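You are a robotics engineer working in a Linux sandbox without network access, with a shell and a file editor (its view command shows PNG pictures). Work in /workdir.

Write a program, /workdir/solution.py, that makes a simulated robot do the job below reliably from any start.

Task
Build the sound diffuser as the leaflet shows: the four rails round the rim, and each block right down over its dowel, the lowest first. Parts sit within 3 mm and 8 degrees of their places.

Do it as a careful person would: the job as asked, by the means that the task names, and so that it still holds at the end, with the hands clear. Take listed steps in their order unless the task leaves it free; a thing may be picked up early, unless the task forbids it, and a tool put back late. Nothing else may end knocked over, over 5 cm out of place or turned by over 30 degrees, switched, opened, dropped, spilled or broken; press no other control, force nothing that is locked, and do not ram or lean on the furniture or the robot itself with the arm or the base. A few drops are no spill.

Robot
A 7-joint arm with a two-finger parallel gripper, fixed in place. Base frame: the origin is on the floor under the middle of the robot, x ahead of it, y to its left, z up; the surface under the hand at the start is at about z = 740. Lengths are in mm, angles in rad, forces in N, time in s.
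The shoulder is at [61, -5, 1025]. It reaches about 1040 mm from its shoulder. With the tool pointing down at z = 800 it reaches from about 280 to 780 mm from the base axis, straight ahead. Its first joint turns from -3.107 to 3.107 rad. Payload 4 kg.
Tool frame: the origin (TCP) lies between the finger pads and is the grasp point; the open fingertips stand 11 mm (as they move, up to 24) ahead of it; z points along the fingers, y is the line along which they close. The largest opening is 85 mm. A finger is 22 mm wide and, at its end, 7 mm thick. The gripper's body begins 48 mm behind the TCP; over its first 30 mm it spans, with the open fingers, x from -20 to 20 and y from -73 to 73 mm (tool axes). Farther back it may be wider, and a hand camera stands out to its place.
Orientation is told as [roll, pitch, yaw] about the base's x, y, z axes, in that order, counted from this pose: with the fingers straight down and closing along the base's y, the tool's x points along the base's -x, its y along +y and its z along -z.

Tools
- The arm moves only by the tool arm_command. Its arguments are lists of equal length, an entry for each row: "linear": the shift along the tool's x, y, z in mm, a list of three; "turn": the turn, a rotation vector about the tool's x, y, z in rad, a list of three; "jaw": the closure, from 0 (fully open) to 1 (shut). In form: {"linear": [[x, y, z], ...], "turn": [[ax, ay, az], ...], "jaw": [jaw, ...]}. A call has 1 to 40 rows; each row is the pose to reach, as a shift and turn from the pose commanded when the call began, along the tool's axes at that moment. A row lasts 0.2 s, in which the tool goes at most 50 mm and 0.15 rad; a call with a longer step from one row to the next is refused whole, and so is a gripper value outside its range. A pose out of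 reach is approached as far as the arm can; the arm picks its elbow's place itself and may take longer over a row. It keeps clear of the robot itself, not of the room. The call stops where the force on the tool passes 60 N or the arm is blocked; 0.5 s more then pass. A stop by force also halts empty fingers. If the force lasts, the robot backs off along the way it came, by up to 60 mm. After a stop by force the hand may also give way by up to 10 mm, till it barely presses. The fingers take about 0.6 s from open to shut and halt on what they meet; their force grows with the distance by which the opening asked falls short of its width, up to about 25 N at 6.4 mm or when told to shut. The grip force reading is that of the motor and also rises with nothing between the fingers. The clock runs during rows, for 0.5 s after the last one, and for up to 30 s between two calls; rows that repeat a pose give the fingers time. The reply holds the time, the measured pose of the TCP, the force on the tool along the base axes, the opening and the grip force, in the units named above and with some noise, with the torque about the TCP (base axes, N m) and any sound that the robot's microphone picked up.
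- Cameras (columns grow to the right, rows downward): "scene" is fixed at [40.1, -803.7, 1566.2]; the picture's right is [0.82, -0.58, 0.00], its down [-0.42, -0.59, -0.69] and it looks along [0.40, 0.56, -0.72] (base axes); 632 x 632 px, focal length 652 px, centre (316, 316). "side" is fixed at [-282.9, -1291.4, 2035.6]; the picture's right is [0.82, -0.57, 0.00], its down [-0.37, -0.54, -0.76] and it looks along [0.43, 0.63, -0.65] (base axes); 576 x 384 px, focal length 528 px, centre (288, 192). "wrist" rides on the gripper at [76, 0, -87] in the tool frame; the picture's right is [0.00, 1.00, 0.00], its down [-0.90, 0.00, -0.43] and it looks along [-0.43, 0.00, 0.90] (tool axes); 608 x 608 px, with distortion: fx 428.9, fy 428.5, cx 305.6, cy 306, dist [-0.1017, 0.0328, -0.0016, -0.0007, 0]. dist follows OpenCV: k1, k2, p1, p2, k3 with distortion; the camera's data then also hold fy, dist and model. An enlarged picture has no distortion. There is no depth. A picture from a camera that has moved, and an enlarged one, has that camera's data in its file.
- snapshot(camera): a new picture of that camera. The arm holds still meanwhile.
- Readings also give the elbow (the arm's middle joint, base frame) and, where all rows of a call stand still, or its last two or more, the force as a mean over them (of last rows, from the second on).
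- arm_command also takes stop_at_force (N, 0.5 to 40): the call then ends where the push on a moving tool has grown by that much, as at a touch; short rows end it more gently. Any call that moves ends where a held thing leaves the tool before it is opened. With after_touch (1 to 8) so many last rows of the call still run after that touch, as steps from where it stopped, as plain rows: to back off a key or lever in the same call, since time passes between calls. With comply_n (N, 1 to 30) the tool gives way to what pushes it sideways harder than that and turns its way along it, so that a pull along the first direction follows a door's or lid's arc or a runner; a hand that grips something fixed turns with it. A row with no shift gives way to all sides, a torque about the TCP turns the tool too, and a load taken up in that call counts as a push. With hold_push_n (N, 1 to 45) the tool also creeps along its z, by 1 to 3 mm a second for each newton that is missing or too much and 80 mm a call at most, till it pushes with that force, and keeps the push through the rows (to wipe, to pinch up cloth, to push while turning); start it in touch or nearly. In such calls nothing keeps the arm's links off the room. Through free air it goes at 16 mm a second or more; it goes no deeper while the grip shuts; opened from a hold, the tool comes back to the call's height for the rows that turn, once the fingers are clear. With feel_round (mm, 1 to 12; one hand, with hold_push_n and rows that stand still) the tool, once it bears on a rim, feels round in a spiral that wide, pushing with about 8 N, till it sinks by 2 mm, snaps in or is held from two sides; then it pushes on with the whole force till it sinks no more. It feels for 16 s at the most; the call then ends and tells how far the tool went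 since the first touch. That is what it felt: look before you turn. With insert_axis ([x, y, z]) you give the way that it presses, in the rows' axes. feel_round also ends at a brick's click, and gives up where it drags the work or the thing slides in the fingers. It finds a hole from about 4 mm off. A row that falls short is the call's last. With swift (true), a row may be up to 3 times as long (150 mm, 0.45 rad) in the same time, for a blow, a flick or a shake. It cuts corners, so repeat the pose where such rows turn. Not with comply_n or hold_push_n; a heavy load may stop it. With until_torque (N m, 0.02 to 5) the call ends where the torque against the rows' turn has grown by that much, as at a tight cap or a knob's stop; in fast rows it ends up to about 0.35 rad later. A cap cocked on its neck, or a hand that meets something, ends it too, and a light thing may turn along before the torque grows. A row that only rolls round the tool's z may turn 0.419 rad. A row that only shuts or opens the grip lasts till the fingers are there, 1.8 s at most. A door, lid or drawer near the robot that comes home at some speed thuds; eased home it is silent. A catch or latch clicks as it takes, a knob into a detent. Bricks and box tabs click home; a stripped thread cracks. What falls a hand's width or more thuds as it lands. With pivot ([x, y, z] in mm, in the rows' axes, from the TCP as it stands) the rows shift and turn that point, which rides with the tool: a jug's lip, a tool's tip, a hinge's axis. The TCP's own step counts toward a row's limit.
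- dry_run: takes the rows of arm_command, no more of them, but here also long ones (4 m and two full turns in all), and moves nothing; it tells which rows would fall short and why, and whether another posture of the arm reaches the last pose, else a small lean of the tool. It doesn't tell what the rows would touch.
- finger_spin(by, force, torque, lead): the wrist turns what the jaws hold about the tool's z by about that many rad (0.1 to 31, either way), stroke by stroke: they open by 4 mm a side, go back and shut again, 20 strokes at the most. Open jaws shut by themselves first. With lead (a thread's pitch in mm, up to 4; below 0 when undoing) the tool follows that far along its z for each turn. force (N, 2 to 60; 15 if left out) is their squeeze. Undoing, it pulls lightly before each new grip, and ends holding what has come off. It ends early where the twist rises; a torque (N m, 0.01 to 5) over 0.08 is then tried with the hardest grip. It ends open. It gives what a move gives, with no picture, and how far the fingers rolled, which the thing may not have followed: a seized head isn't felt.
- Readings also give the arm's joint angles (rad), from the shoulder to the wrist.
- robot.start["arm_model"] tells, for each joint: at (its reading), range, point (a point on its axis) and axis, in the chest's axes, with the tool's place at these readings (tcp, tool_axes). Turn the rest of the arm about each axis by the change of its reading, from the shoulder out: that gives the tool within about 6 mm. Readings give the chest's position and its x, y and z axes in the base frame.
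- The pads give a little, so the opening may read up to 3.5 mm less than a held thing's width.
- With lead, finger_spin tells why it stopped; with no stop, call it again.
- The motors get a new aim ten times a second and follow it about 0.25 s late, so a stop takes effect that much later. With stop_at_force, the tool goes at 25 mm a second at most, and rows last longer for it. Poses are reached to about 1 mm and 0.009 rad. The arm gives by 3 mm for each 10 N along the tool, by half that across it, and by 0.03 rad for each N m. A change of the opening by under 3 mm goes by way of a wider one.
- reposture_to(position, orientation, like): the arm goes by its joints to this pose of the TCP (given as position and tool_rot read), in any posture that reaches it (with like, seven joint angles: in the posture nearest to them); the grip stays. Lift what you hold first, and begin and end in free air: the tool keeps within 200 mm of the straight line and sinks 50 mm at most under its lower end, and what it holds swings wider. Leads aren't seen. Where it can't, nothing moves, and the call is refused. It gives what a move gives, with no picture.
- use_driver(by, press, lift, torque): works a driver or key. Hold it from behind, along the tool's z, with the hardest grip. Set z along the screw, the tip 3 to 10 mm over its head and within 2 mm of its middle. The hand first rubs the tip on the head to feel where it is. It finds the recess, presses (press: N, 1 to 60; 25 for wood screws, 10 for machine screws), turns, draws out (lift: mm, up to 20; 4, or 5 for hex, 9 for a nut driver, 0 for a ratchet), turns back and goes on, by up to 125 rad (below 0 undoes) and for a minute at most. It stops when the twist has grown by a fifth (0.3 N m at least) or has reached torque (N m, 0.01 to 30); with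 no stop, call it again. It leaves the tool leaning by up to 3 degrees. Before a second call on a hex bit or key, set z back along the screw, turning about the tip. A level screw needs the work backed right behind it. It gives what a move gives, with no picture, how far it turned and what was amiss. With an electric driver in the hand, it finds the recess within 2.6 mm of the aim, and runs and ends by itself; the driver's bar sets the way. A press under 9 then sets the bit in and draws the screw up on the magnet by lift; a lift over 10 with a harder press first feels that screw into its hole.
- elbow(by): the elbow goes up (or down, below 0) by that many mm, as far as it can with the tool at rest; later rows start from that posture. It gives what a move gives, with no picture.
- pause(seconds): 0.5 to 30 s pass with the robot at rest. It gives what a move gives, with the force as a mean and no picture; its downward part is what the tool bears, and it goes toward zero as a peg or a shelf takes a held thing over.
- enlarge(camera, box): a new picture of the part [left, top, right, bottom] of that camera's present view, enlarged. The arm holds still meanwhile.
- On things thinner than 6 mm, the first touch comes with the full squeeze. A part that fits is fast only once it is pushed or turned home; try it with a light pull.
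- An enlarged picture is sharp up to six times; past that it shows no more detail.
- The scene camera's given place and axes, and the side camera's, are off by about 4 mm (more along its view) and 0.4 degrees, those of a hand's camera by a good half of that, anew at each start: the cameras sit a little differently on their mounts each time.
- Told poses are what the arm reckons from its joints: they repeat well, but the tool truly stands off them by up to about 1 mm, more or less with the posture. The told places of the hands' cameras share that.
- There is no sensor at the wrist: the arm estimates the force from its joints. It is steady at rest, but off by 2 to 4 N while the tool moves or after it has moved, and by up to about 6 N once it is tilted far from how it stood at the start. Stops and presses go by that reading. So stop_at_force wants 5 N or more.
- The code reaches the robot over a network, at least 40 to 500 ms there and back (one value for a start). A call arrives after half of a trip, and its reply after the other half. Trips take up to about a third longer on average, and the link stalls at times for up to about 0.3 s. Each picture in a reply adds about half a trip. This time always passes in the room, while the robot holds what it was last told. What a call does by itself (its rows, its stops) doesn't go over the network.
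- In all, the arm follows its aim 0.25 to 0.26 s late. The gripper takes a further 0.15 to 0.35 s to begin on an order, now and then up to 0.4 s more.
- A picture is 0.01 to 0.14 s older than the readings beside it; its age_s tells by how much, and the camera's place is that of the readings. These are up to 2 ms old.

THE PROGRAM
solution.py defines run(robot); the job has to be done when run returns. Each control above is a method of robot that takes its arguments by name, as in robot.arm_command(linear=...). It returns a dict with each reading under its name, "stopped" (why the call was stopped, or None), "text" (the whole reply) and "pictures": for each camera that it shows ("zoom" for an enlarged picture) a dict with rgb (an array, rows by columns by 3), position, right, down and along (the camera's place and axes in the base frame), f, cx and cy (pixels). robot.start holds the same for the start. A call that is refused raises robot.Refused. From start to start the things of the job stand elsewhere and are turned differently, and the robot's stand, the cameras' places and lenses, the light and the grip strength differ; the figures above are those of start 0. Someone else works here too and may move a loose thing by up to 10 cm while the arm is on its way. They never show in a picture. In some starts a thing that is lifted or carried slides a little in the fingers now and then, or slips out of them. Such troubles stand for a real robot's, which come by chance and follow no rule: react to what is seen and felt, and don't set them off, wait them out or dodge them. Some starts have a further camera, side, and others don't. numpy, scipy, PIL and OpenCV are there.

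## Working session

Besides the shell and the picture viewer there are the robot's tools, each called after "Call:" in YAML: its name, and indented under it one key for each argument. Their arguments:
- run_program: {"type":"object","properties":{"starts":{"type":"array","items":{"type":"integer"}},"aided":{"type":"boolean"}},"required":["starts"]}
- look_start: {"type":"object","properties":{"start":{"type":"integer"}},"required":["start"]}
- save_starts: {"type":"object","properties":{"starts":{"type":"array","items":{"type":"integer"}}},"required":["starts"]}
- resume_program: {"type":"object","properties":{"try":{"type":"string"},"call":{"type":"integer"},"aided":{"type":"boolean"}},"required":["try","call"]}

Start 0 reads:
t: 0.0
position: [441.0, -120.7, 1092.2]
tool_rot: [0.0, 0.0, 0.0]
ft_force: [0.0, 0.0, 0.0]
torque: [0.0, 0.0, 0.0]
gripper_width: 85.1
finger_force: 0.0
joint angles: [0.195, 0.227, 0.656, 1.491, -0.138, 1.47, -2.681]
elbow: [158.2, 12.9, 1434.1]
chest position: [-0.1, -0.1, 1024.8]
chest axes: [[1.0, 0.0, 0.0], [0.0, 1.0, 0.0], [0.0, 0.0, 1.0]]
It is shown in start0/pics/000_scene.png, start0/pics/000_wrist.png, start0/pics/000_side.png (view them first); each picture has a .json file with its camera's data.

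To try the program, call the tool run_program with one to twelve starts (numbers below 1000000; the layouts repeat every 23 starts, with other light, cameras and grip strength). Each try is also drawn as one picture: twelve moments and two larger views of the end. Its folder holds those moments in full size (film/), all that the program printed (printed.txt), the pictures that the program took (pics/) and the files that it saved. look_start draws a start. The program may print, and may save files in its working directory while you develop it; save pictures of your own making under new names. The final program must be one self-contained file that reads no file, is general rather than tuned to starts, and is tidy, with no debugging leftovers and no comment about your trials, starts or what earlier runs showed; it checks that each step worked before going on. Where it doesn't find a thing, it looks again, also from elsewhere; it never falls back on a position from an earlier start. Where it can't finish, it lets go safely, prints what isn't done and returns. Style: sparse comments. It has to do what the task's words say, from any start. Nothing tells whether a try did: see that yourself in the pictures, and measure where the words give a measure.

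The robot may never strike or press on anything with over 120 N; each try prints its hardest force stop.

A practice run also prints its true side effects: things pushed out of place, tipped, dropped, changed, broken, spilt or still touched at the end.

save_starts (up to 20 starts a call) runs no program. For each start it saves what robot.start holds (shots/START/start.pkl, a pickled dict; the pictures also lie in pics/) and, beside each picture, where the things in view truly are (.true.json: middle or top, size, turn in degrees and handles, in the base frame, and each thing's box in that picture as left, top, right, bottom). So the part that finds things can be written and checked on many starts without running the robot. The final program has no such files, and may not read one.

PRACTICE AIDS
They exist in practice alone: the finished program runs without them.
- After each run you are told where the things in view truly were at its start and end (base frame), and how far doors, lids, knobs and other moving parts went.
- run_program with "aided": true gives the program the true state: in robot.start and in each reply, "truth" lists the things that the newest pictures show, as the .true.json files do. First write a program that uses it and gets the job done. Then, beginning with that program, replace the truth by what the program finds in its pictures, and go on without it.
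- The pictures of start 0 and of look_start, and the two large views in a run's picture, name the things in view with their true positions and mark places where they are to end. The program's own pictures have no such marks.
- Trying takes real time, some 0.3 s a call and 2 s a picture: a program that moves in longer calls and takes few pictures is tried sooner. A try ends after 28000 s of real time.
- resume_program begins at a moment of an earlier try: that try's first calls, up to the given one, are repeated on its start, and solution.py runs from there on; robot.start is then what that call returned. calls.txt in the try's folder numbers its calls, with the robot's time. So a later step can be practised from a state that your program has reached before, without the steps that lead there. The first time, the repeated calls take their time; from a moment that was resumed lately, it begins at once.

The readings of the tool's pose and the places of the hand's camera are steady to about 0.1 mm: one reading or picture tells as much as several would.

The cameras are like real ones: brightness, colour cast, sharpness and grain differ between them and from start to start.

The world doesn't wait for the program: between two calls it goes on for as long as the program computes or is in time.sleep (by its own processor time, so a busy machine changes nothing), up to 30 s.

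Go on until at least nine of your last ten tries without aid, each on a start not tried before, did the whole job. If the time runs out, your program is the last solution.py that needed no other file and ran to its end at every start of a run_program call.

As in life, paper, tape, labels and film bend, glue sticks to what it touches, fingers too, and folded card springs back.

```bash
cd /workdir; ls -laR . | head -50; cat start0/pics/*.json; nproc; free -g; python3 -c "import cv2, scipy, numpy; print(cv2.__version__, scipy.__version__, numpy.__version__)"; pip list 2>/dev/null
```

```text
.:
total 16
drwxr-xr-x  4 agent agent 4096 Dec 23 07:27 .
drwxr-xr-x 22 root  root  4096 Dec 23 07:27 ..
drwxr-xr-x  2 agent agent 4096 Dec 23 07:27 pics
drwxr-xr-x  3 agent agent 4096 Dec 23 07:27 start0

./pics:
total 8
drwxr-xr-x 2 agent agent 4096 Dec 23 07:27 .
drwxr-xr-x 4 agent agent 4096 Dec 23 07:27 ..

./start0:
total 12
drwxr-xr-x 3 agent agent 4096 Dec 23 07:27 .
drwxr-xr-x 4 agent agent 4096 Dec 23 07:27 ..
drwxr-xr-x 2 agent agent 4096 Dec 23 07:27 pics

./start0/pics:
total 1392
drwxr-xr-x 2 agent agent   4096 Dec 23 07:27 .
drwxr-xr-x 3 agent agent   4096 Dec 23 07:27 ..
-rw-r--r-- 1 agent agent    196 Jan  1  1970 000_scene.json
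-rw-r--r-- 1 agent agent 628119 Jan  1  1970 000_scene.png
-rw-r--r-- 1 agent agent    199 Jan  1  1970 000_side.json
-rw-r--r-- 1 agent agent 353799 Jan  1  1970 000_side.png
-rw-r--r-- 1 agent agent    274 Jan  1  1970 000_wrist.json
-rw-r--r-- 1 agent agent 414460 Jan  1  1970 000_wrist.png
{"position": [40.1, -803.7, 1566.2], "right": [0.8159, -0.5782, 0.0], "down": [-0.4176, -0.5892, -0.6917], "along": [0.3999, 0.5643, -0.7222], "f": 652.3, "cx": 316.0, "cy": 316.0, "age_s": 0.044}{"position": [-282.9, -1291.4, 2035.6], "right": [0.8248, -0.5654, 0.0], "down": [-0.3685, -0.5376, -0.7585], "along": [0.4288, 0.6256, -0.6517], "f": 527.5, "cx": 288.0, "cy": 192.0, "age_s": 0.032}{"position": [365.2, -120.7, 1178.9], "right": [-0.0002, 1.0, -0.0002], "down": [0.9019, 0.0003, 0.432], "along": [0.432, -0.0001, -0.9019], "f": 428.9, "cx": 305.6, "cy": 306.0, "fy": 428.5, "dist": [-0.1017, 0.0328, -0.0016, -0.0007, 0], "model": "radial", "age_s": 0.043}2
               total        used        free      shared  buff/cache   available
Mem:               3           0           3           0           0           3
Swap:              0           0           0
4.12.0 1.16.1 2.3.5
```

View /workdir/start0/pics/000_scene.png

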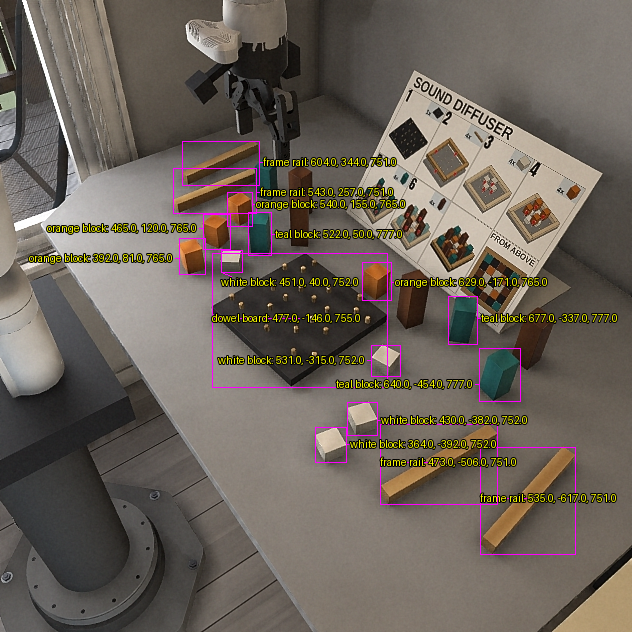

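View /workdir/start0/pics/000_wrist.png

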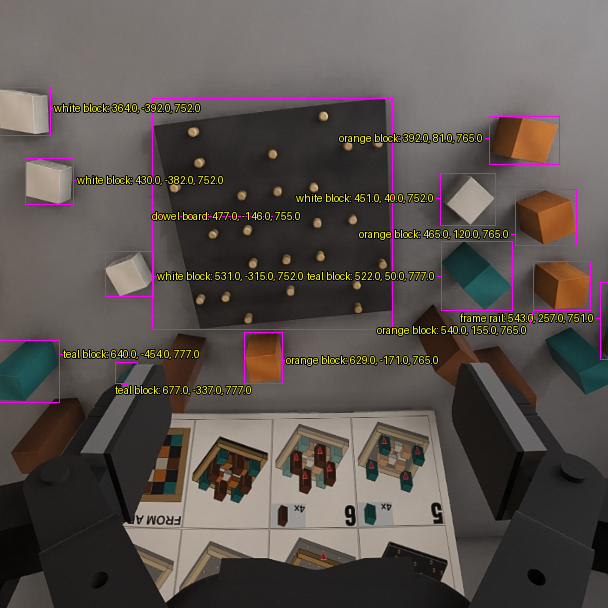

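View /workdir/start0/pics/000_side.png

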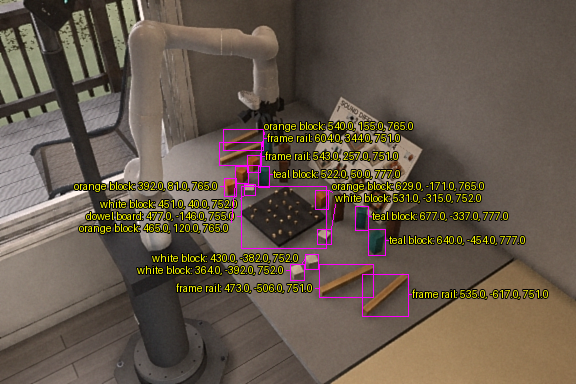

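Call:
save_starts:
  starts: [0,1,2,3,4,5,6,7,8,9,10,11,12,13,14,15,16,17,18,19]

```text
shots/0: start.pkl, pics/000_scene.true.json, pics/000_wrist.true.json, pics/000_side.true.json
shots/1: start.pkl, pics/000_scene.true.json, pics/000_wrist.true.json, pics/000_side.true.json
shots/2: start.pkl, pics/000_scene.true.json, pics/000_wrist.true.json, pics/000_side.true.json
shots/3: start.pkl, pics/000_scene.true.json, pics/000_wrist.true.json, pics/000_side.true.json
shots/4: start.pkl, pics/000_scene.true.json, pics/000_wrist.true.json, pics/000_side.true.json
shots/5: start.pkl, pics/000_scene.true.json, pics/000_wrist.true.json, pics/000_side.true.json
shots/6: start.pkl, pics/000_scene.true.json, pics/000_wrist.true.json, pics/000_side.true.json
shots/7: start.pkl, pics/000_scene.true.json, pics/000_wrist.true.json, pics/000_side.true.json
shots/8: start.pkl, pics/000_scene.true.json, pics/000_wrist.true.json, pics/000_side.true.json
shots/9: start.pkl, pics/000_scene.true.json, pics/000_wrist.true.json, pics/000_side.true.json
shots/10: start.pkl, pics/000_scene.true.json, pics/000_wrist.true.json, pics/000_side.true.json
shots/11: start.pkl, pics/000_scene.true.json, pics/000_wrist.true.json, pics/000_side.true.json
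shots/12: start.pkl, pics/000_scene.true.json, pics/000_wrist.true.json, pics/000_side.true.json
shots/13: start.pkl, pics/000_scene.true.json, pics/000_wrist.true.json, pics/000_side.true.json
shots/14: start.pkl, pics/000_scene.true.json, pics/000_wrist.true.json, pics/000_side.true.json
shots/15: start.pkl, pics/000_scene.true.json, pics/000_wrist.true.json, pics/000_side.true.json
shots/16: start.pkl, pics/000_scene.true.json, pics/000_wrist.true.json, pics/000_side.true.json
shots/17: start.pkl, pics/000_scene.true.json, pics/000_wrist.true.json, pics/000_side.true.json
shots/18: start.pkl, pics/000_scene.true.json, pics/000_wrist.true.json, pics/000_side.true.json
shots/19: start.pkl, pics/000_scene.true.json, pics/000_wrist.true.json, pics/000_side.true.json
```

Call:
look_start:
  start: 1

```text
t: 0.0
position: [516.7, -170.0, 996.5]
tool_rot: [-0.002, 0.0, 0.002]
ft_force: [0.0, 0.0, 0.0]
torque: [0.0, 0.0, 0.0]
gripper_width: 85.1
finger_force: 0.0
joint angles: [0.08, 0.518, 0.712, 1.436, -0.34, 1.311, -2.487]
elbow: [272.0, 10.0, 1388.0]
chest position: [0.1, 0.2, 1024.7]
chest axes: [[1.0, 0.0, 0.0], [0.0, 1.0, 0.0], [0.0, 0.0, 1.0]]
pictures: runs/002_start1/pics/000_scene.png, runs/002_start1/pics/000_wrist.png, runs/002_start1/pics/000_side.png
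```

```bash
cd /workdir; ls -R shots/0 runs; for f in shots/0/pics/*.true.json; do echo $f; cat $f; echo; done; python3 -c "
import pickle
d=pickle.load(open('shots/0/start.pkl','rb'))
for k,v in d.items():
    if k=='pictures':
        for c,p in v.items():
            print(c,{a:(b.shape if hasattr(b,'shape') else b) for a,b in p.items()})
    else: print(k,repr(v))
"
```

```text
runs:
002_start1

runs/002_start1:
pics

runs/002_start1/pics:
000_scene.json
000_scene.png
000_side.json
000_side.png
000_wrist.json
000_wrist.png

shots/0:
pics
start.pkl

shots/0/pics:
000_scene.json
000_scene.png
000_scene.true.json
000_side.json
000_side.png
000_side.true.json
000_wrist.json
000_wrist.png
000_wrist.true.json
shots/0/pics/000_scene.true.json
{"time_s": 0.0, "things": [{"name": "dowel board", "centre": [477.0, -146.0, 755.0], "size": [216.0, 216.0, 31.0], "yaw": 96.0, "tilt": 0, "foot_top_z": [740.0, 771.0], "box": [212, 253, 387, 387]}, {"name": "frame rail", "centre": [535.0, -617.0, 751.0], "size": [194.0, 20.0, 22.0], "yaw": 9.0, "tilt": 0, "foot_top_z": [740.0, 762.0], "box": [480, 447, 575, 554]}, {"name": "frame rail", "centre": [473.0, -506.0, 751.0], "size": [194.0, 20.0, 22.0], "yaw": -4.0, "tilt": 0, "foot_top_z": [740.0, 762.0], "box": [380, 424, 497, 504]}, {"name": "frame rail", "centre": [543.0, 257.0, 751.0], "size": [194.0, 20.0, 22.0], "yaw": 1.0, "tilt": 0, "foot_top_z": [740.0, 762.0], "box": [173, 168, 256, 213]}, {"name": "frame rail", "centre": [604.0, 344.0, 751.0], "size": [194.0, 20.0, 22.0], "yaw": 6.0, "tilt": 0, "foot_top_z": [740.0, 762.0], "box": [182, 141, 259, 185]}, {"name": "white block", "centre": [531.0, -315.0, 752.0], "size": [34.0, 34.0, 25.0], "yaw": -71.0, "tilt": 0, "foot_top_z": [740.0, 765.0], "box": [371, 345, 400, 376]}, {"name":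 "white block", "centre": [430.0, -382.0, 752.0], "size": [34.0, 34.0, 25.0], "yaw": -106.0, "tilt": 0, "foot_top_z": [740.0, 765.0], "box": [347, 402, 377, 435]}, {"name": "white block", "centre": [451.0, 40.0, 752.0], "size": [34.0, 34.0, 25.0], "yaw": 52.0, "tilt": 0, "foot_top_z": [740.0, 765.0], "box": [221, 250, 242, 272]}, {"name": "white block", "centre": [364.0, -392.0, 752.0], "size": [34.0, 34.0, 25.0], "yaw": -101.0, "tilt": 0, "foot_top_z": [740.0, 765.0], "box": [315, 427, 346, 462]}, {"name": "orange block", "centre": [392.0, 81.0, 765.0], "size": [34.0, 34.0, 50.0], "yaw": -98.0, "tilt": 0, "foot_top_z": [740.0, 790.0], "box": [179, 238, 205, 274]}, {"name": "orange block", "centre": [629.0, -171.0, 765.0], "size": [34.0, 34.0, 50.0], "yaw": -83.0, "tilt": 0, "foot_top_z": [740.0, 790.0], "box": [362, 262, 391, 300]}, {"name": "orange block", "centre": [540.0, 155.0, 765.0], "size": [34.0, 34.0, 50.0], "yaw": -83.0, "tilt": 0, "foot_top_z": [740.0, 790.0], "box": [227, 192, 252, 226]}, {"name": "orange block", "centre": [465.0, 120.0, 765.0], "size": [34.0, 34.0, 50.0], "yaw": -157.0, "tilt": 0, "foot_top_z": [740.0, 790.0], "box": [203, 214, 230, 249]}, {"name": "teal block", "centre": [677.0, -337.0, 777.0], "size": [34.0, 34.0, 75.0], "yaw": -46.0, "tilt": 0, "foot_top_z": [740.0, 815.0], "box": [448, 296, 477, 344]}, {"name": "teal block", "centre": [522.0, 50.0, 777.0], "size": [34.0, 34.0, 75.0], "yaw": 138.0, "tilt": 0, "foot_top_z": [740.0, 815.0], "box": [248, 212, 271, 255]}, {"name": "teal block", "centre": [640.0, -454.0, 777.0], "size": [34.0, 34.0, 75.0], "yaw": -93.0, "tilt": 0, "foot_top_z": [740.0, 815.0], "box": [479, 348, 520, 401]}]}
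shots/0/pics/000_side.true.json
{"time_s": 0.0, "things": [{"name": "dowel board", "centre": [477.0, -146.0, 755.0], "size": [216.0, 216.0, 31.0], "yaw": 96.0, "tilt": 0, "foot_top_z": [740.0, 771.0], "box": [241, 186, 326, 248]}, {"name": "frame rail", "centre": [535.0, -617.0, 751.0], "size": [194.0, 20.0, 22.0], "yaw": 9.0, "tilt": 0, "foot_top_z": [740.0, 762.0], "box": [362, 274, 408, 316]}, {"name": "frame rail", "centre": [473.0, -506.0, 751.0], "size": [194.0, 20.0, 22.0], "yaw": -4.0, "tilt": 0, "foot_top_z": [740.0, 762.0], "box": [319, 264, 373, 297]}, {"name": "frame rail", "centre": [543.0, 257.0, 751.0], "size": [194.0, 20.0, 22.0], "yaw": 1.0, "tilt": 0, "foot_top_z": [740.0, 762.0], "box": [219, 142, 261, 165]}, {"name": "frame rail", "centre": [604.0, 344.0, 751.0], "size": [194.0, 20.0, 22.0], "yaw": 6.0, "tilt": 0, "foot_top_z": [740.0, 762.0], "box": [223, 129, 263, 150]}, {"name": "white block", "centre": [531.0, -315.0, 752.0], "size": [34.0, 34.0, 25.0], "yaw": -71.0, "tilt": 0, "foot_top_z": [740.0, 765.0], "box": [317, 229, 331, 244]}, {"name": "white block", "centre": [430.0, -382.0, 752.0], "size": [34.0, 34.0, 25.0], "yaw": -106.0, "tilt": 0, "foot_top_z": [740.0, 765.0], "box": [305, 254, 318, 269]}, {"name": "white block", "centre": [451.0, 40.0, 752.0], "size": [34.0, 34.0, 25.0], "yaw": 52.0, "tilt": 0, "foot_top_z": [740.0, 765.0], "box": [244, 184, 255, 195]}, {"name": "white block", "centre": [364.0, -392.0, 752.0], "size": [34.0, 34.0, 25.0], "yaw": -101.0, "tilt": 0, "foot_top_z": [740.0, 765.0], "box": [290, 264, 304, 280]}, {"name": "orange block", "centre": [392.0, 81.0, 765.0], "size": [34.0, 34.0, 50.0], "yaw": -98.0, "tilt": 0, "foot_top_z": [740.0, 790.0], "box": [224, 178, 236, 196]}, {"name": "orange block", "centre": [629.0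, -171.0, 765.0], "size": [34.0, 34.0, 50.0], "yaw": -83.0, "tilt": 0, "foot_top_z": [740.0, 790.0], "box": [315, 190, 328, 209]}, {"name": "orange block", "centre": [540.0, 155.0, 765.0], "size": [34.0, 34.0, 50.0], "yaw": -83.0, "tilt": 0, "foot_top_z": [740.0, 790.0], "box": [247, 155, 260, 172]}, {"name": "orange block", "centre": [465.0, 120.0, 765.0], "size": [34.0, 34.0, 50.0], "yaw": -157.0, "tilt": 0, "foot_top_z": [740.0, 790.0], "box": [235, 166, 248, 183]}, {"name": "teal block", "centre": [677.0, -337.0, 777.0], "size": [34.0, 34.0, 75.0], "yaw": -46.0, "tilt": 0, "foot_top_z": [740.0, 815.0], "box": [355, 206, 368, 230]}, {"name": "teal block", "centre": [522.0, 50.0, 777.0], "size": [34.0, 34.0, 75.0], "yaw": 138.0, "tilt": 0, "foot_top_z": [740.0, 815.0], "box": [258, 166, 269, 187]}, {"name": "teal block", "centre": [640.0, -454.0, 777.0], "size": [34.0, 34.0, 75.0], "yaw": -93.0, "tilt": 0, "foot_top_z": [740.0, 815.0], "box": [368, 229, 385, 255]}]}
shots/0/pics/000_wrist.true.json
{"time_s": 0.0, "things": [{"name": "dowel board", "centre": [477.0, -146.0, 755.0], "size": [216.0, 216.0, 31.0], "yaw": 96.0, "tilt": 0, "foot_top_z": [740.0, 771.0], "box": [152, 98, 392, 329]}, {"name": "frame rail", "centre": [535.0, -617.0, 751.0], "size": [194.0, 20.0, 22.0], "yaw": 9.0, "tilt": 0, "foot_top_z": [740.0, 762.0]}, {"name": "frame rail", "centre": [473.0, -506.0, 751.0], "size": [194.0, 20.0, 22.0], "yaw": -4.0, "tilt": 0, "foot_top_z": [740.0, 762.0]}, {"name": "frame rail", "centre": [543.0, 257.0, 751.0], "size": [194.0, 20.0, 22.0], "yaw": 1.0, "tilt": 0, "foot_top_z": [740.0, 762.0], "box": [600, 282, 622, 359]}, {"name": "frame rail", "centre": [604.0, 344.0, 751.0], "size": [194.0, 20.0, 22.0], "yaw": 6.0, "tilt": 0, "foot_top_z": [740.0, 762.0]},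 {"name": "white block", "centre": [531.0, -315.0, 752.0], "size": [34.0, 34.0, 25.0], "yaw": -71.0, "tilt": 0, "foot_top_z": [740.0, 765.0], "box": [105, 251, 153, 296]}, {"name": "white block", "centre": [430.0, -382.0, 752.0], "size": [34.0, 34.0, 25.0], "yaw": -106.0, "tilt": 0, "foot_top_z": [740.0, 765.0], "box": [25, 158, 73, 204]}, {"name": "white block", "centre": [451.0, 40.0, 752.0], "size": [34.0, 34.0, 25.0], "yaw": 52.0, "tilt": 0, "foot_top_z": [740.0, 765.0], "box": [440, 173, 495, 225]}, {"name": "white block", "centre": [364.0, -392.0, 752.0], "size": [34.0, 34.0, 25.0], "yaw": -101.0, "tilt": 0, "foot_top_z": [740.0, 765.0], "box": [-5, 87, 50, 135]}, {"name": "orange block", "centre": [392.0, 81.0, 765.0], "size": [34.0, 34.0, 50.0], "yaw": -98.0, "tilt": 0, "foot_top_z": [740.0, 790.0], "box": [489, 116, 559, 164]}, {"name": "orange block", "centre": [629.0, -171.0, 765.0], "size": [34.0, 34.0, 50.0], "yaw": -83.0, "tilt": 0, "foot_top_z": [740.0, 790.0], "box": [244, 332, 282, 383]}, {"name": "orange block", "centre": [540.0, 155.0, 765.0], "size": [34.0, 34.0, 50.0], "yaw": -83.0, "tilt": 0, "foot_top_z": [740.0, 790.0], "box": [533, 261, 590, 310]}, {"name": "orange block", "centre": [465.0, 120.0, 765.0], "size": [34.0, 34.0, 50.0], "yaw": -157.0, "tilt": 0, "foot_top_z": [740.0, 790.0], "box": [515, 189, 576, 245]}, {"name": "teal block", "centre": [677.0, -337.0, 777.0], "size": [34.0, 34.0, 75.0], "yaw": -46.0, "tilt": 0, "foot_top_z": [740.0, 815.0], "box": [115, 362, 137, 383]}, {"name": "teal block", "centre": [522.0, 50.0, 777.0], "size": [34.0, 34.0, 75.0], "yaw": 138.0, "tilt": 0, "foot_top_z": [740.0, 815.0], "box": [441, 241, 512, 310]}, {"name": "teal block", "centre": [640.0, -454.0, 777.0], "size": [34.0, 34.0, 75.0], "yaw": -93.0,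 "tilt": 0, "foot_top_z": [740.0, 815.0], "box": [-11, 340, 59, 402]}]}
stopped None
text 't: 0.0\nposition: [441.0, -120.7, 1092.2]\ntool_rot: [0.0, 0.0, 0.0]\nft_force: [0.0, 0.0, 0.0]\ntorque: [0.0, 0.0, 0.0]\ngripper_width: 85.1\nfinger_force: 0.0\njoint angles: [0.195, 0.227, 0.656, 1.491, -0.138, 1.47, -2.681]\nelbow: [158.2, 12.9, 1434.1]\nchest position: [-0.1, -0.1, 1024.8]\nchest axes: [[1.0, 0.0, 0.0], [0.0, 1.0, 0.0], [0.0, 0.0, 1.0]]'
t 0.0
position [441.0, -120.7, 1092.2]
tool_rot [0.0, 0.0, 0.0]
ft_force [0.0, 0.0, 0.0]
torque [0.0, 0.0, 0.0]
gripper_width 85.1
finger_force 0.0
joint angles [0.195, 0.227, 0.656, 1.491, -0.138, 1.47, -2.681]
elbow [158.2, 12.9, 1434.1]
chest position [-0.1, -0.1, 1024.8]
chest axes [[1.0, 0.0, 0.0], [0.0, 1.0, 0.0], [0.0, 0.0, 1.0]]
scene {'position': (3,), 'right': (3,), 'down': (3,), 'along': (3,), 'f': 652.3, 'cx': 316.0, 'cy': 316.0, 'age_s': 0.044, 'rgb': (632, 632, 3)}
wrist {'position': (3,), 'right': (3,), 'down': (3,), 'along': (3,), 'f': 428.9, 'cx': 305.6, 'cy': 306.0, 'fy': 428.5, 'dist': (5,), 'model': 'radial', 'age_s': 0.043, 'rgb': (608, 608, 3)}
side {'position': (3,), 'right': (3,), 'down': (3,), 'along': (3,), 'f': 527.5, 'cx': 288.0, 'cy': 192.0, 'age_s': 0.032, 'rgb': (384, 576, 3)}
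arm_model {'at': [0.19565, 0.22707, 0.65537, 1.49069, -0.13823, 1.47027, -2.6803], 'range': [[-3.05433, 3.05433], [-2.19911, 2.19911], [-3.05433, 3.05433], [0.03491, 2.53073], [-3.05433, 3.05433], [-2.04204, 2.04204], [-3.05433, 3.05433]], 'point': [[60.0, 0.0, -128.4], [61.0, -5.3, 0.0], [108.7, -2.3, 205.0], [157.9, 12.6, 409.1], [346.4, -74.0, 387.4], [440.8, -120.8, 376.8], [441.0, -120.7, 209.4]], 'axis': [[0.0, 0.0, 1.0], [-0.1944, 0.9809, 0.0], [-0.2208, -0.0438, -0.9743], [0.4284, 0.8931, -0.1372], [-0.891, 0.4428, 0.0999], [0.445, 0.8955, -0.0001], [-0.0004, 0.0003, 1.0]], 'slides': [False, False, False, False, False, False, False], 'tcp': [441.0, -120.7, 67.3], 'tool_axes': [[-1.0, -0.0001, -0.0004], [-0.0001, 1.0, -0.0003], [0.0004, -0.0003, -1.0]]}
```

View /workdir/runs/002_start1/pics/000_scene.png

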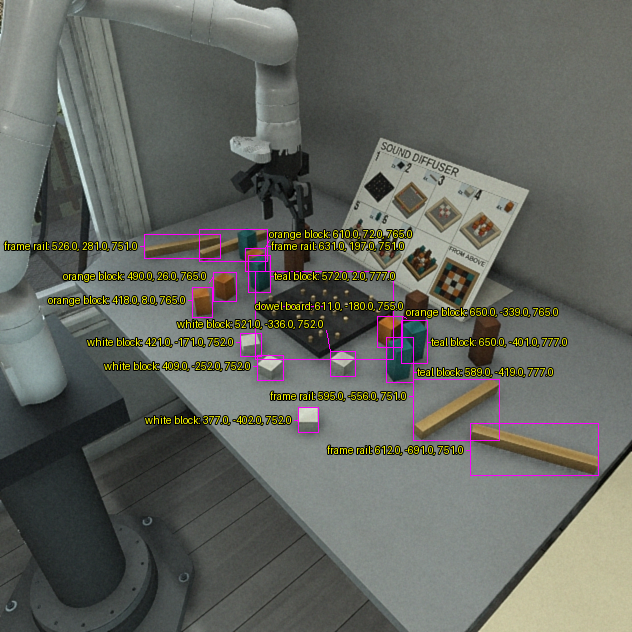

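Call:
save_starts:
  starts: [20,21,22,23,24,25,26,27,28,29,30,31,32,33,34,35,36,37,38,39]

```text
shots/20: start.pkl, pics/000_scene.true.json, pics/000_wrist.true.json, pics/000_side.true.json
shots/21: start.pkl, pics/000_scene.true.json, pics/000_wrist.true.json, pics/000_side.true.json
shots/22: start.pkl, pics/000_scene.true.json, pics/000_wrist.true.json, pics/000_side.true.json
shots/23: start.pkl, pics/000_scene.true.json, pics/000_wrist.true.json, pics/000_side.true.json
shots/24: start.pkl, pics/000_scene.true.json, pics/000_wrist.true.json, pics/000_side.true.json
shots/25: start.pkl, pics/000_scene.true.json, pics/000_wrist.true.json, pics/000_side.true.json
shots/26: start.pkl, pics/000_scene.true.json, pics/000_wrist.true.json, pics/000_side.true.json
shots/27: start.pkl, pics/000_scene.true.json, pics/000_wrist.true.json, pics/000_side.true.json
shots/28: start.pkl, pics/000_scene.true.json, pics/000_wrist.true.json, pics/000_side.true.json
shots/29: start.pkl, pics/000_scene.true.json, pics/000_wrist.true.json, pics/000_side.true.json
shots/30: start.pkl, pics/000_scene.true.json, pics/000_wrist.true.json, pics/000_side.true.json
shots/31: start.pkl, pics/000_scene.true.json, pics/000_wrist.true.json, pics/000_side.true.json
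shots/32: start.pkl, pics/000_scene.true.json, pics/000_wrist.true.json, pics/000_side.true.json
shots/33: start.pkl, pics/000_scene.true.json, pics/000_wrist.true.json, pics/000_side.true.json
shots/34: start.pkl, pics/000_scene.true.json, pics/000_wrist.true.json, pics/000_side.true.json
shots/35: start.pkl, pics/000_scene.true.json, pics/000_wrist.true.json, pics/000_side.true.json
shots/36: start.pkl, pics/000_scene.true.json, pics/000_wrist.true.json, pics/000_side.true.json
shots/37: start.pkl, pics/000_scene.true.json, pics/000_wrist.true.json, pics/000_side.true.json
shots/38: start.pkl, pics/000_scene.true.json, pics/000_wrist.true.json, pics/000_side.true.json
shots/39: start.pkl, pics/000_scene.true.json, pics/000_wrist.true.json, pics/000_side.true.json
```

```bash
cd /workdir; mkdir -p dev view; cat > dev/montage.py <<'E'
import pickle, numpy as np, cv2, sys
from PIL import Image
def load(s): return pickle.load(open(f'/workdir/shots/{s}/start.pkl','rb'))
cam=sys.argv[1]; out=sys.argv[2]; ss=[int(a) for a in sys.argv[3:]]
ims=[]
for s in ss:
    im=load(s)['pictures'][cam]['rgb'].copy()
    im=cv2.resize(im,(632,632))
    cv2.putText(im,str(s),(5,25),0,0.9,(255,255,0),2)
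    ims.append(im)
while len(ims)%3: ims.append(ims[0]*0)
Image.fromarray(np.vstack([np.hstack(ims[i:i+3]) for i in range(0,len(ims),3)])).save(out)
E
python3 dev/montage.py scene view/m1.png 0 2 3 4 5 6; python3 dev/montage.py wrist view/m2.png 0 2 3 4 5 6
python3 - <<'E'
import pickle, json, numpy as np
for s in range(40):
    d=pickle.load(open(f'/workdir/shots/{s}/start.pkl','rb'))
    T=json.load(open(f'/workdir/shots/{s}/pics/000_scene.true.json'))['things']
    b=[t for t in T if t['name']=='dowel board'][0]
    p=d['pictures']
    print(s,d['position'],list(p),p['scene']['position'],p['scene']['f'],p['scene']['rgb'].shape,p['wrist']['f'],p['wrist']['rgb'].shape,'board',b['centre'],b['yaw'],b['size'],len(T), d['chest position'])
E
```

```text
0 [441.0, -120.7, 1092.2] ['scene', 'wrist', 'side'] [  40.1 -803.7 1566.2] 652.3 (632, 632, 3) 428.9 (608, 608, 3) board [477.0, -146.0, 755.0] 96.0 [216.0, 216.0, 31.0] 16 [-0.1, -0.1, 1024.8]
1 [516.7, -170.0, 996.5] ['scene', 'wrist', 'side'] [ -39.8 -904.9 1462.3] 543.5 (632, 632, 3) 428.9 (608, 608, 3) board [611.0, -180.0, 755.0] -90.0 [216.0, 216.0, 31.0] 16 [0.1, 0.2, 1024.7]
2 [435.9, -283.6, 1006.7] ['scene', 'wrist', 'side'] [ -301.8 -1427.4  1758.8] 868.2 (632, 632, 3) 428.9 (608, 608, 3) board [641.0, -129.0, 755.0] -85.0 [216.0, 216.0, 31.0] 16 [0.1, -0.1, 1024.9]
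3 [537.5, -79.2, 1036.8] ['scene', 'wrist', 'side'] [ 186.5 -873.6 1471. ] 549.4 (632, 632, 3) 428.9 (608, 608, 3) board [634.0, -115.0, 755.0] -91.0 [216.0, 216.0, 31.0] 16 [-0.0, -0.0, 1024.8]
4 [423.9, -287.0, 1007.5] ['scene', 'wrist', 'side'] [ 445.3 -752.5 1556.7] 557.8 (632, 632, 3) 428.9 (608, 608, 3) board [549.0, 46.0, 755.0] -92.0 [216.0, 216.0, 31.0] 16 [-0.0, 0.1, 1024.8]
5 [527.1, -133.5, 996.0] ['scene', 'wrist', 'side'] [  96.7 -848.4 1687.1] 632.2 (632, 632, 3) 428.9 (608, 608, 3) board [573.0, -132.0, 755.0] -93.0 [216.0, 216.0, 31.0] 16 [-0.2, -0.0, 1024.7]
6 [480.3, -254.7, 1072.5] ['scene', 'wrist', 'side'] [ -54.7 -787.1 1552.1] 630.4 (632, 632, 3) 428.9 (608, 608, 3) board [613.0, -131.0, 755.0] -88.0 [216.0, 216.0, 31.0] 16 [0.1, 0.1, 1024.8]
7 [458.3, 238.6, 1073.8] ['scene', 'wrist', 'side'] [ 122.7 -929.  1631.4] 616.0 (632, 632, 3) 428.9 (608, 608, 3) board [496.0, -193.0, 755.0] 6.0 [216.0, 216.0, 31.0] 16 [0.0, 0.1, 1024.9]
8 [418.5, 105.3, 1057.6] ['scene', 'wrist', 'side'] [  16.7 -696.7 1598.4] 610.1 (632, 632, 3) 428.9 (608, 608, 3) board [648.0, -76.0, 755.0] -99.0 [216.0, 216.0, 31.0] 16 [-0.0, 0.1, 1024.6]
9 [464.6, 282.0, 989.4] ['scene', 'wrist', 'side'] [ 476.7 -806.5 1991.3] 749.8 (632, 632, 3) 428.9 (608, 608, 3) board [490.0, 84.0, 755.0] -2.0 [216.0, 216.0, 31.0] 16 [-0.1, -0.2, 1024.7]
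10 [535.2, 93.6, 993.7] ['scene', 'wrist', 'side'] [ 285.6 -563.9 1694. ] 628.5 (632, 632, 3) 428.9 (608, 608, 3) board [629.0, 81.0, 755.0] -84.0 [216.0, 216.0, 31.0] 16 [0.1, 0.2, 1024.8]
11 [458.7, -35.9, 1037.2] ['scene', 'wrist', 'side'] [ -157.1 -1265.9  1750.6] 868.2 (632, 632, 3) 428.9 (608, 608, 3) board [517.0, -186.0, 755.0] -102.0 [216.0, 216.0, 31.0] 16 [-0.0, 0.1, 1024.8]
12 [432.0, 158.7, 1074.0] ['scene', 'wrist', 'side'] [  303.3 -1021.6  1706.8] 556.3 (632, 632, 3) 428.9 (608, 608, 3) board [567.0, -291.0, 755.0] -93.0 [216.0, 216.0, 31.0] 16 [0.0, 0.1, 1024.9]
13 [313.1, -337.3, 1053.9] ['scene', 'wrist', 'side'] [ 305.2 -786.9 1744.1] 557.2 (632, 632, 3) 428.9 (608, 608, 3) board [504.0, -223.0, 755.0] -95.0 [216.0, 216.0, 31.0] 16 [-0.0, 0.0, 1024.9]
14 [452.4, 82.2, 1091.8] ['scene', 'wrist', 'side'] [ -178.5 -1048.   1899.7] 796.7 (632, 632, 3) 428.9 (608, 608, 3) board [559.0, -169.0, 755.0] -94.0 [216.0, 216.0, 31.0] 16 [-0.3, 0.1, 1024.8]
15 [139.8, -486.6, 998.0] ['scene', 'wrist', 'side'] [1013.1 -240.  1625. ] 542.8 (632, 632, 3) 428.9 (608, 608, 3) board [455.0, -465.0, 755.0] -134.0 [216.0, 216.0, 31.0] 16 [0.2, -0.1, 1024.9]
16 [495.9, 221.2, 986.0] ['scene', 'wrist', 'side'] [ 207.9 -667.2 1740.5] 532.4 (632, 632, 3) 428.9 (608, 608, 3) board [651.0, -77.0, 755.0] -105.0 [216.0, 216.0, 31.0] 16 [-0.0, -0.3, 1024.9]
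17 [347.4, -308.9, 1076.9] ['scene', 'wrist', 'side'] [ 579.1 -905.4 1617. ] 556.4 (632, 632, 3) 428.9 (608, 608, 3) board [612.0, -180.0, 755.0] -90.0 [216.0, 216.0, 31.0] 16 [-0.0, 0.1, 1025.0]
18 [314.8, 310.0, 1001.6] ['scene', 'wrist', 'side'] [ 366.6 -974.  1559.4] 569.9 (632, 632, 3) 428.9 (608, 608, 3) board [628.0, -54.0, 755.0] -90.0 [216.0, 216.0, 31.0] 16 [0.0, 0.0, 1024.7]
19 [247.2, -387.7, 1080.6] ['scene', 'wrist', 'side'] [ 263.5 -877.2 1782.4] 502.9 (632, 632, 3) 428.9 (608, 608, 3) board [502.0, -242.0, 755.0] 86.0 [216.0, 216.0, 31.0] 16 [0.0, -0.0, 1024.7]
20 [223.5, -402.3, 1076.2] ['scene', 'wrist', 'side'] [  173.1 -1016.4  1568.8] 571.7 (632, 632, 3) 428.9 (608, 608, 3) board [447.0, -418.0, 755.0] -135.0 [216.0, 216.0, 31.0] 16 [-0.0, 0.1, 1024.8]
21 [504.0, -202.3, 993.7] ['scene', 'wrist', 'side'] [-108.6 -590.2 1586.7] 595.5 (632, 632, 3) 428.9 (608, 608, 3) board [393.0, -71.0, 755.0] -8.0 [216.0, 216.0, 31.0] 16 [0.1, -0.1, 1024.7]
22 [298.2, 350.1, 1013.6] ['scene', 'wrist', 'side'] [  13.3 -754.3 1473.6] 631.4 (632, 632, 3) 428.9 (608, 608, 3) board [563.0, -15.0, 755.0] -86.0 [216.0, 216.0, 31.0] 16 [-0.0, -0.1, 1024.9]
23 [454.1, 70.7, 1061.6] ['scene', 'wrist', 'side'] [ 105.5 -841.8 1567.2] 633.9 (632, 632, 3) 428.9 (608, 608, 3) board [477.0, -146.0, 755.0] 96.0 [216.0, 216.0, 31.0] 16 [-0.0, -0.1, 1024.9]
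24 [465.3, -185.8, 1060.5] ['scene', 'wrist', 'side'] [ -165.4 -1160.6  1676.9] 790.0 (632, 632, 3) 428.9 (608, 608, 3) board [611.0, -180.0, 755.0] -90.0 [216.0, 216.0, 31.0] 16 [-0.1, 0.1, 1025.0]
25 [542.4, 33.7, 1005.0] ['scene', 'wrist', 'side'] [ 153.8 -799.5 1564.3] 548.2 (632, 632, 3) 428.9 (608, 608, 3) board [641.0, -129.0, 755.0] -85.0 [216.0, 216.0, 31.0] 16 [-0.1, -0.1, 1024.8]
26 [350.6, -297.1, 1065.1] ['scene', 'wrist', 'side'] [ 358.2 -876.6 1545.6] 618.4 (632, 632, 3) 428.9 (608, 608, 3) board [634.0, -115.0, 755.0] -91.0 [216.0, 216.0, 31.0] 16 [0.0, 0.0, 1024.7]
27 [419.9, 179.7, 993.8] ['scene', 'wrist', 'side'] [ 247.3 -610.9 1649.7] 513.8 (632, 632, 3) 428.9 (608, 608, 3) board [549.0, 46.0, 755.0] -92.0 [216.0, 216.0, 31.0] 16 [0.0, -0.1, 1024.9]
28 [399.6, -306.9, 1043.0] ['scene', 'wrist', 'side'] [  774.6 -1124.8  1951.7] 750.2 (632, 632, 3) 428.9 (608, 608, 3) board [573.0, -132.0, 755.0] -93.0 [216.0, 216.0, 31.0] 16 [0.2, -0.2, 1024.9]
29 [515.5, -171.8, 998.3] ['scene', 'wrist', 'side'] [-272.2 -919.9 1803.2] 868.2 (632, 632, 3) 428.9 (608, 608, 3) board [613.0, -131.0, 755.0] -88.0 [216.0, 216.0, 31.0] 16 [0.1, 0.2, 1024.7]
30 [543.6, 0.6, 995.6] ['scene', 'wrist', 'side'] [ 124.6 -761.8 1771.3] 650.4 (632, 632, 3) 428.9 (608, 608, 3) board [496.0, -193.0, 755.0] 6.0 [216.0, 216.0, 31.0] 16 [0.1, -0.1, 1024.8]
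31 [356.9, -357.5, 990.8] ['scene', 'wrist', 'side'] [ -725.8 -1685.9  1994.4] 868.2 (632, 632, 3) 428.9 (608, 608, 3) board [648.0, -76.0, 755.0] -99.0 [216.0, 216.0, 31.0] 16 [-0.1, -0.1, 1024.7]
32 [410.2, 134.7, 1081.5] ['scene', 'wrist', 'side'] [ -14.7 -488.7 1657.6] 537.0 (632, 632, 3) 428.9 (608, 608, 3) board [490.0, 84.0, 755.0] -2.0 [216.0, 216.0, 31.0] 16 [0.1, 0.0, 1025.0]
33 [309.8, 340.3, 1015.1] ['scene', 'wrist', 'side'] [ 105.2 -561.6 1614.4] 604.9 (632, 632, 3) 428.9 (608, 608, 3) board [629.0, 81.0, 755.0] -84.0 [216.0, 216.0, 31.0] 16 [0.0, -0.1, 1024.9]
34 [510.1, 186.6, 1001.0] ['scene', 'wrist', 'side'] [ -536.5 -1497.7  1856.4] 868.2 (632, 632, 3) 428.9 (608, 608, 3) board [517.0, -186.0, 755.0] -102.0 [216.0, 216.0, 31.0] 16 [0.1, -0.1, 1024.8]
35 [540.2, -58.2, 985.4] ['scene', 'wrist', 'side'] [ 139.6 -992.6 1681. ] 651.0 (632, 632, 3) 428.9 (608, 608, 3) board [567.0, -291.0, 755.0] -93.0 [216.0, 216.0, 31.0] 16 [-0.1, 0.2, 1024.6]
36 [457.9, -41.5, 1042.4] ['scene', 'wrist', 'side'] [  240.8 -1042.   1448.4] 642.6 (632, 632, 3) 428.9 (608, 608, 3) board [504.0, -223.0, 755.0] -95.0 [216.0, 216.0, 31.0] 16 [-0.0, 0.1, 1024.8]
37 [487.2, -241.6, 1038.2] ['scene', 'wrist', 'side'] [  130.  -1086.6  1460.4] 662.4 (632, 632, 3) 428.9 (608, 608, 3) board [559.0, -169.0, 755.0] -94.0 [216.0, 216.0, 31.0] 16 [-0.1, -0.1, 1024.7]
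38 [181.2, -472.2, 1010.3] ['scene', 'wrist', 'side'] [-815.9 -670.5 2107.7] 868.2 (632, 632, 3) 428.9 (608, 608, 3) board [455.0, -465.0, 755.0] -134.0 [216.0, 216.0, 31.0] 16 [0.1, 0.0, 1024.8]
39 [437.1, -142.8, 1062.0] ['scene', 'wrist', 'side'] [  56.4 -699.  1640.5] 594.4 (632, 632, 3) 428.9 (608, 608, 3) board [651.0, -77.0, 755.0] -105.0 [216.0, 216.0, 31.0] 16 [-0.1, 0.0, 1024.8]
```

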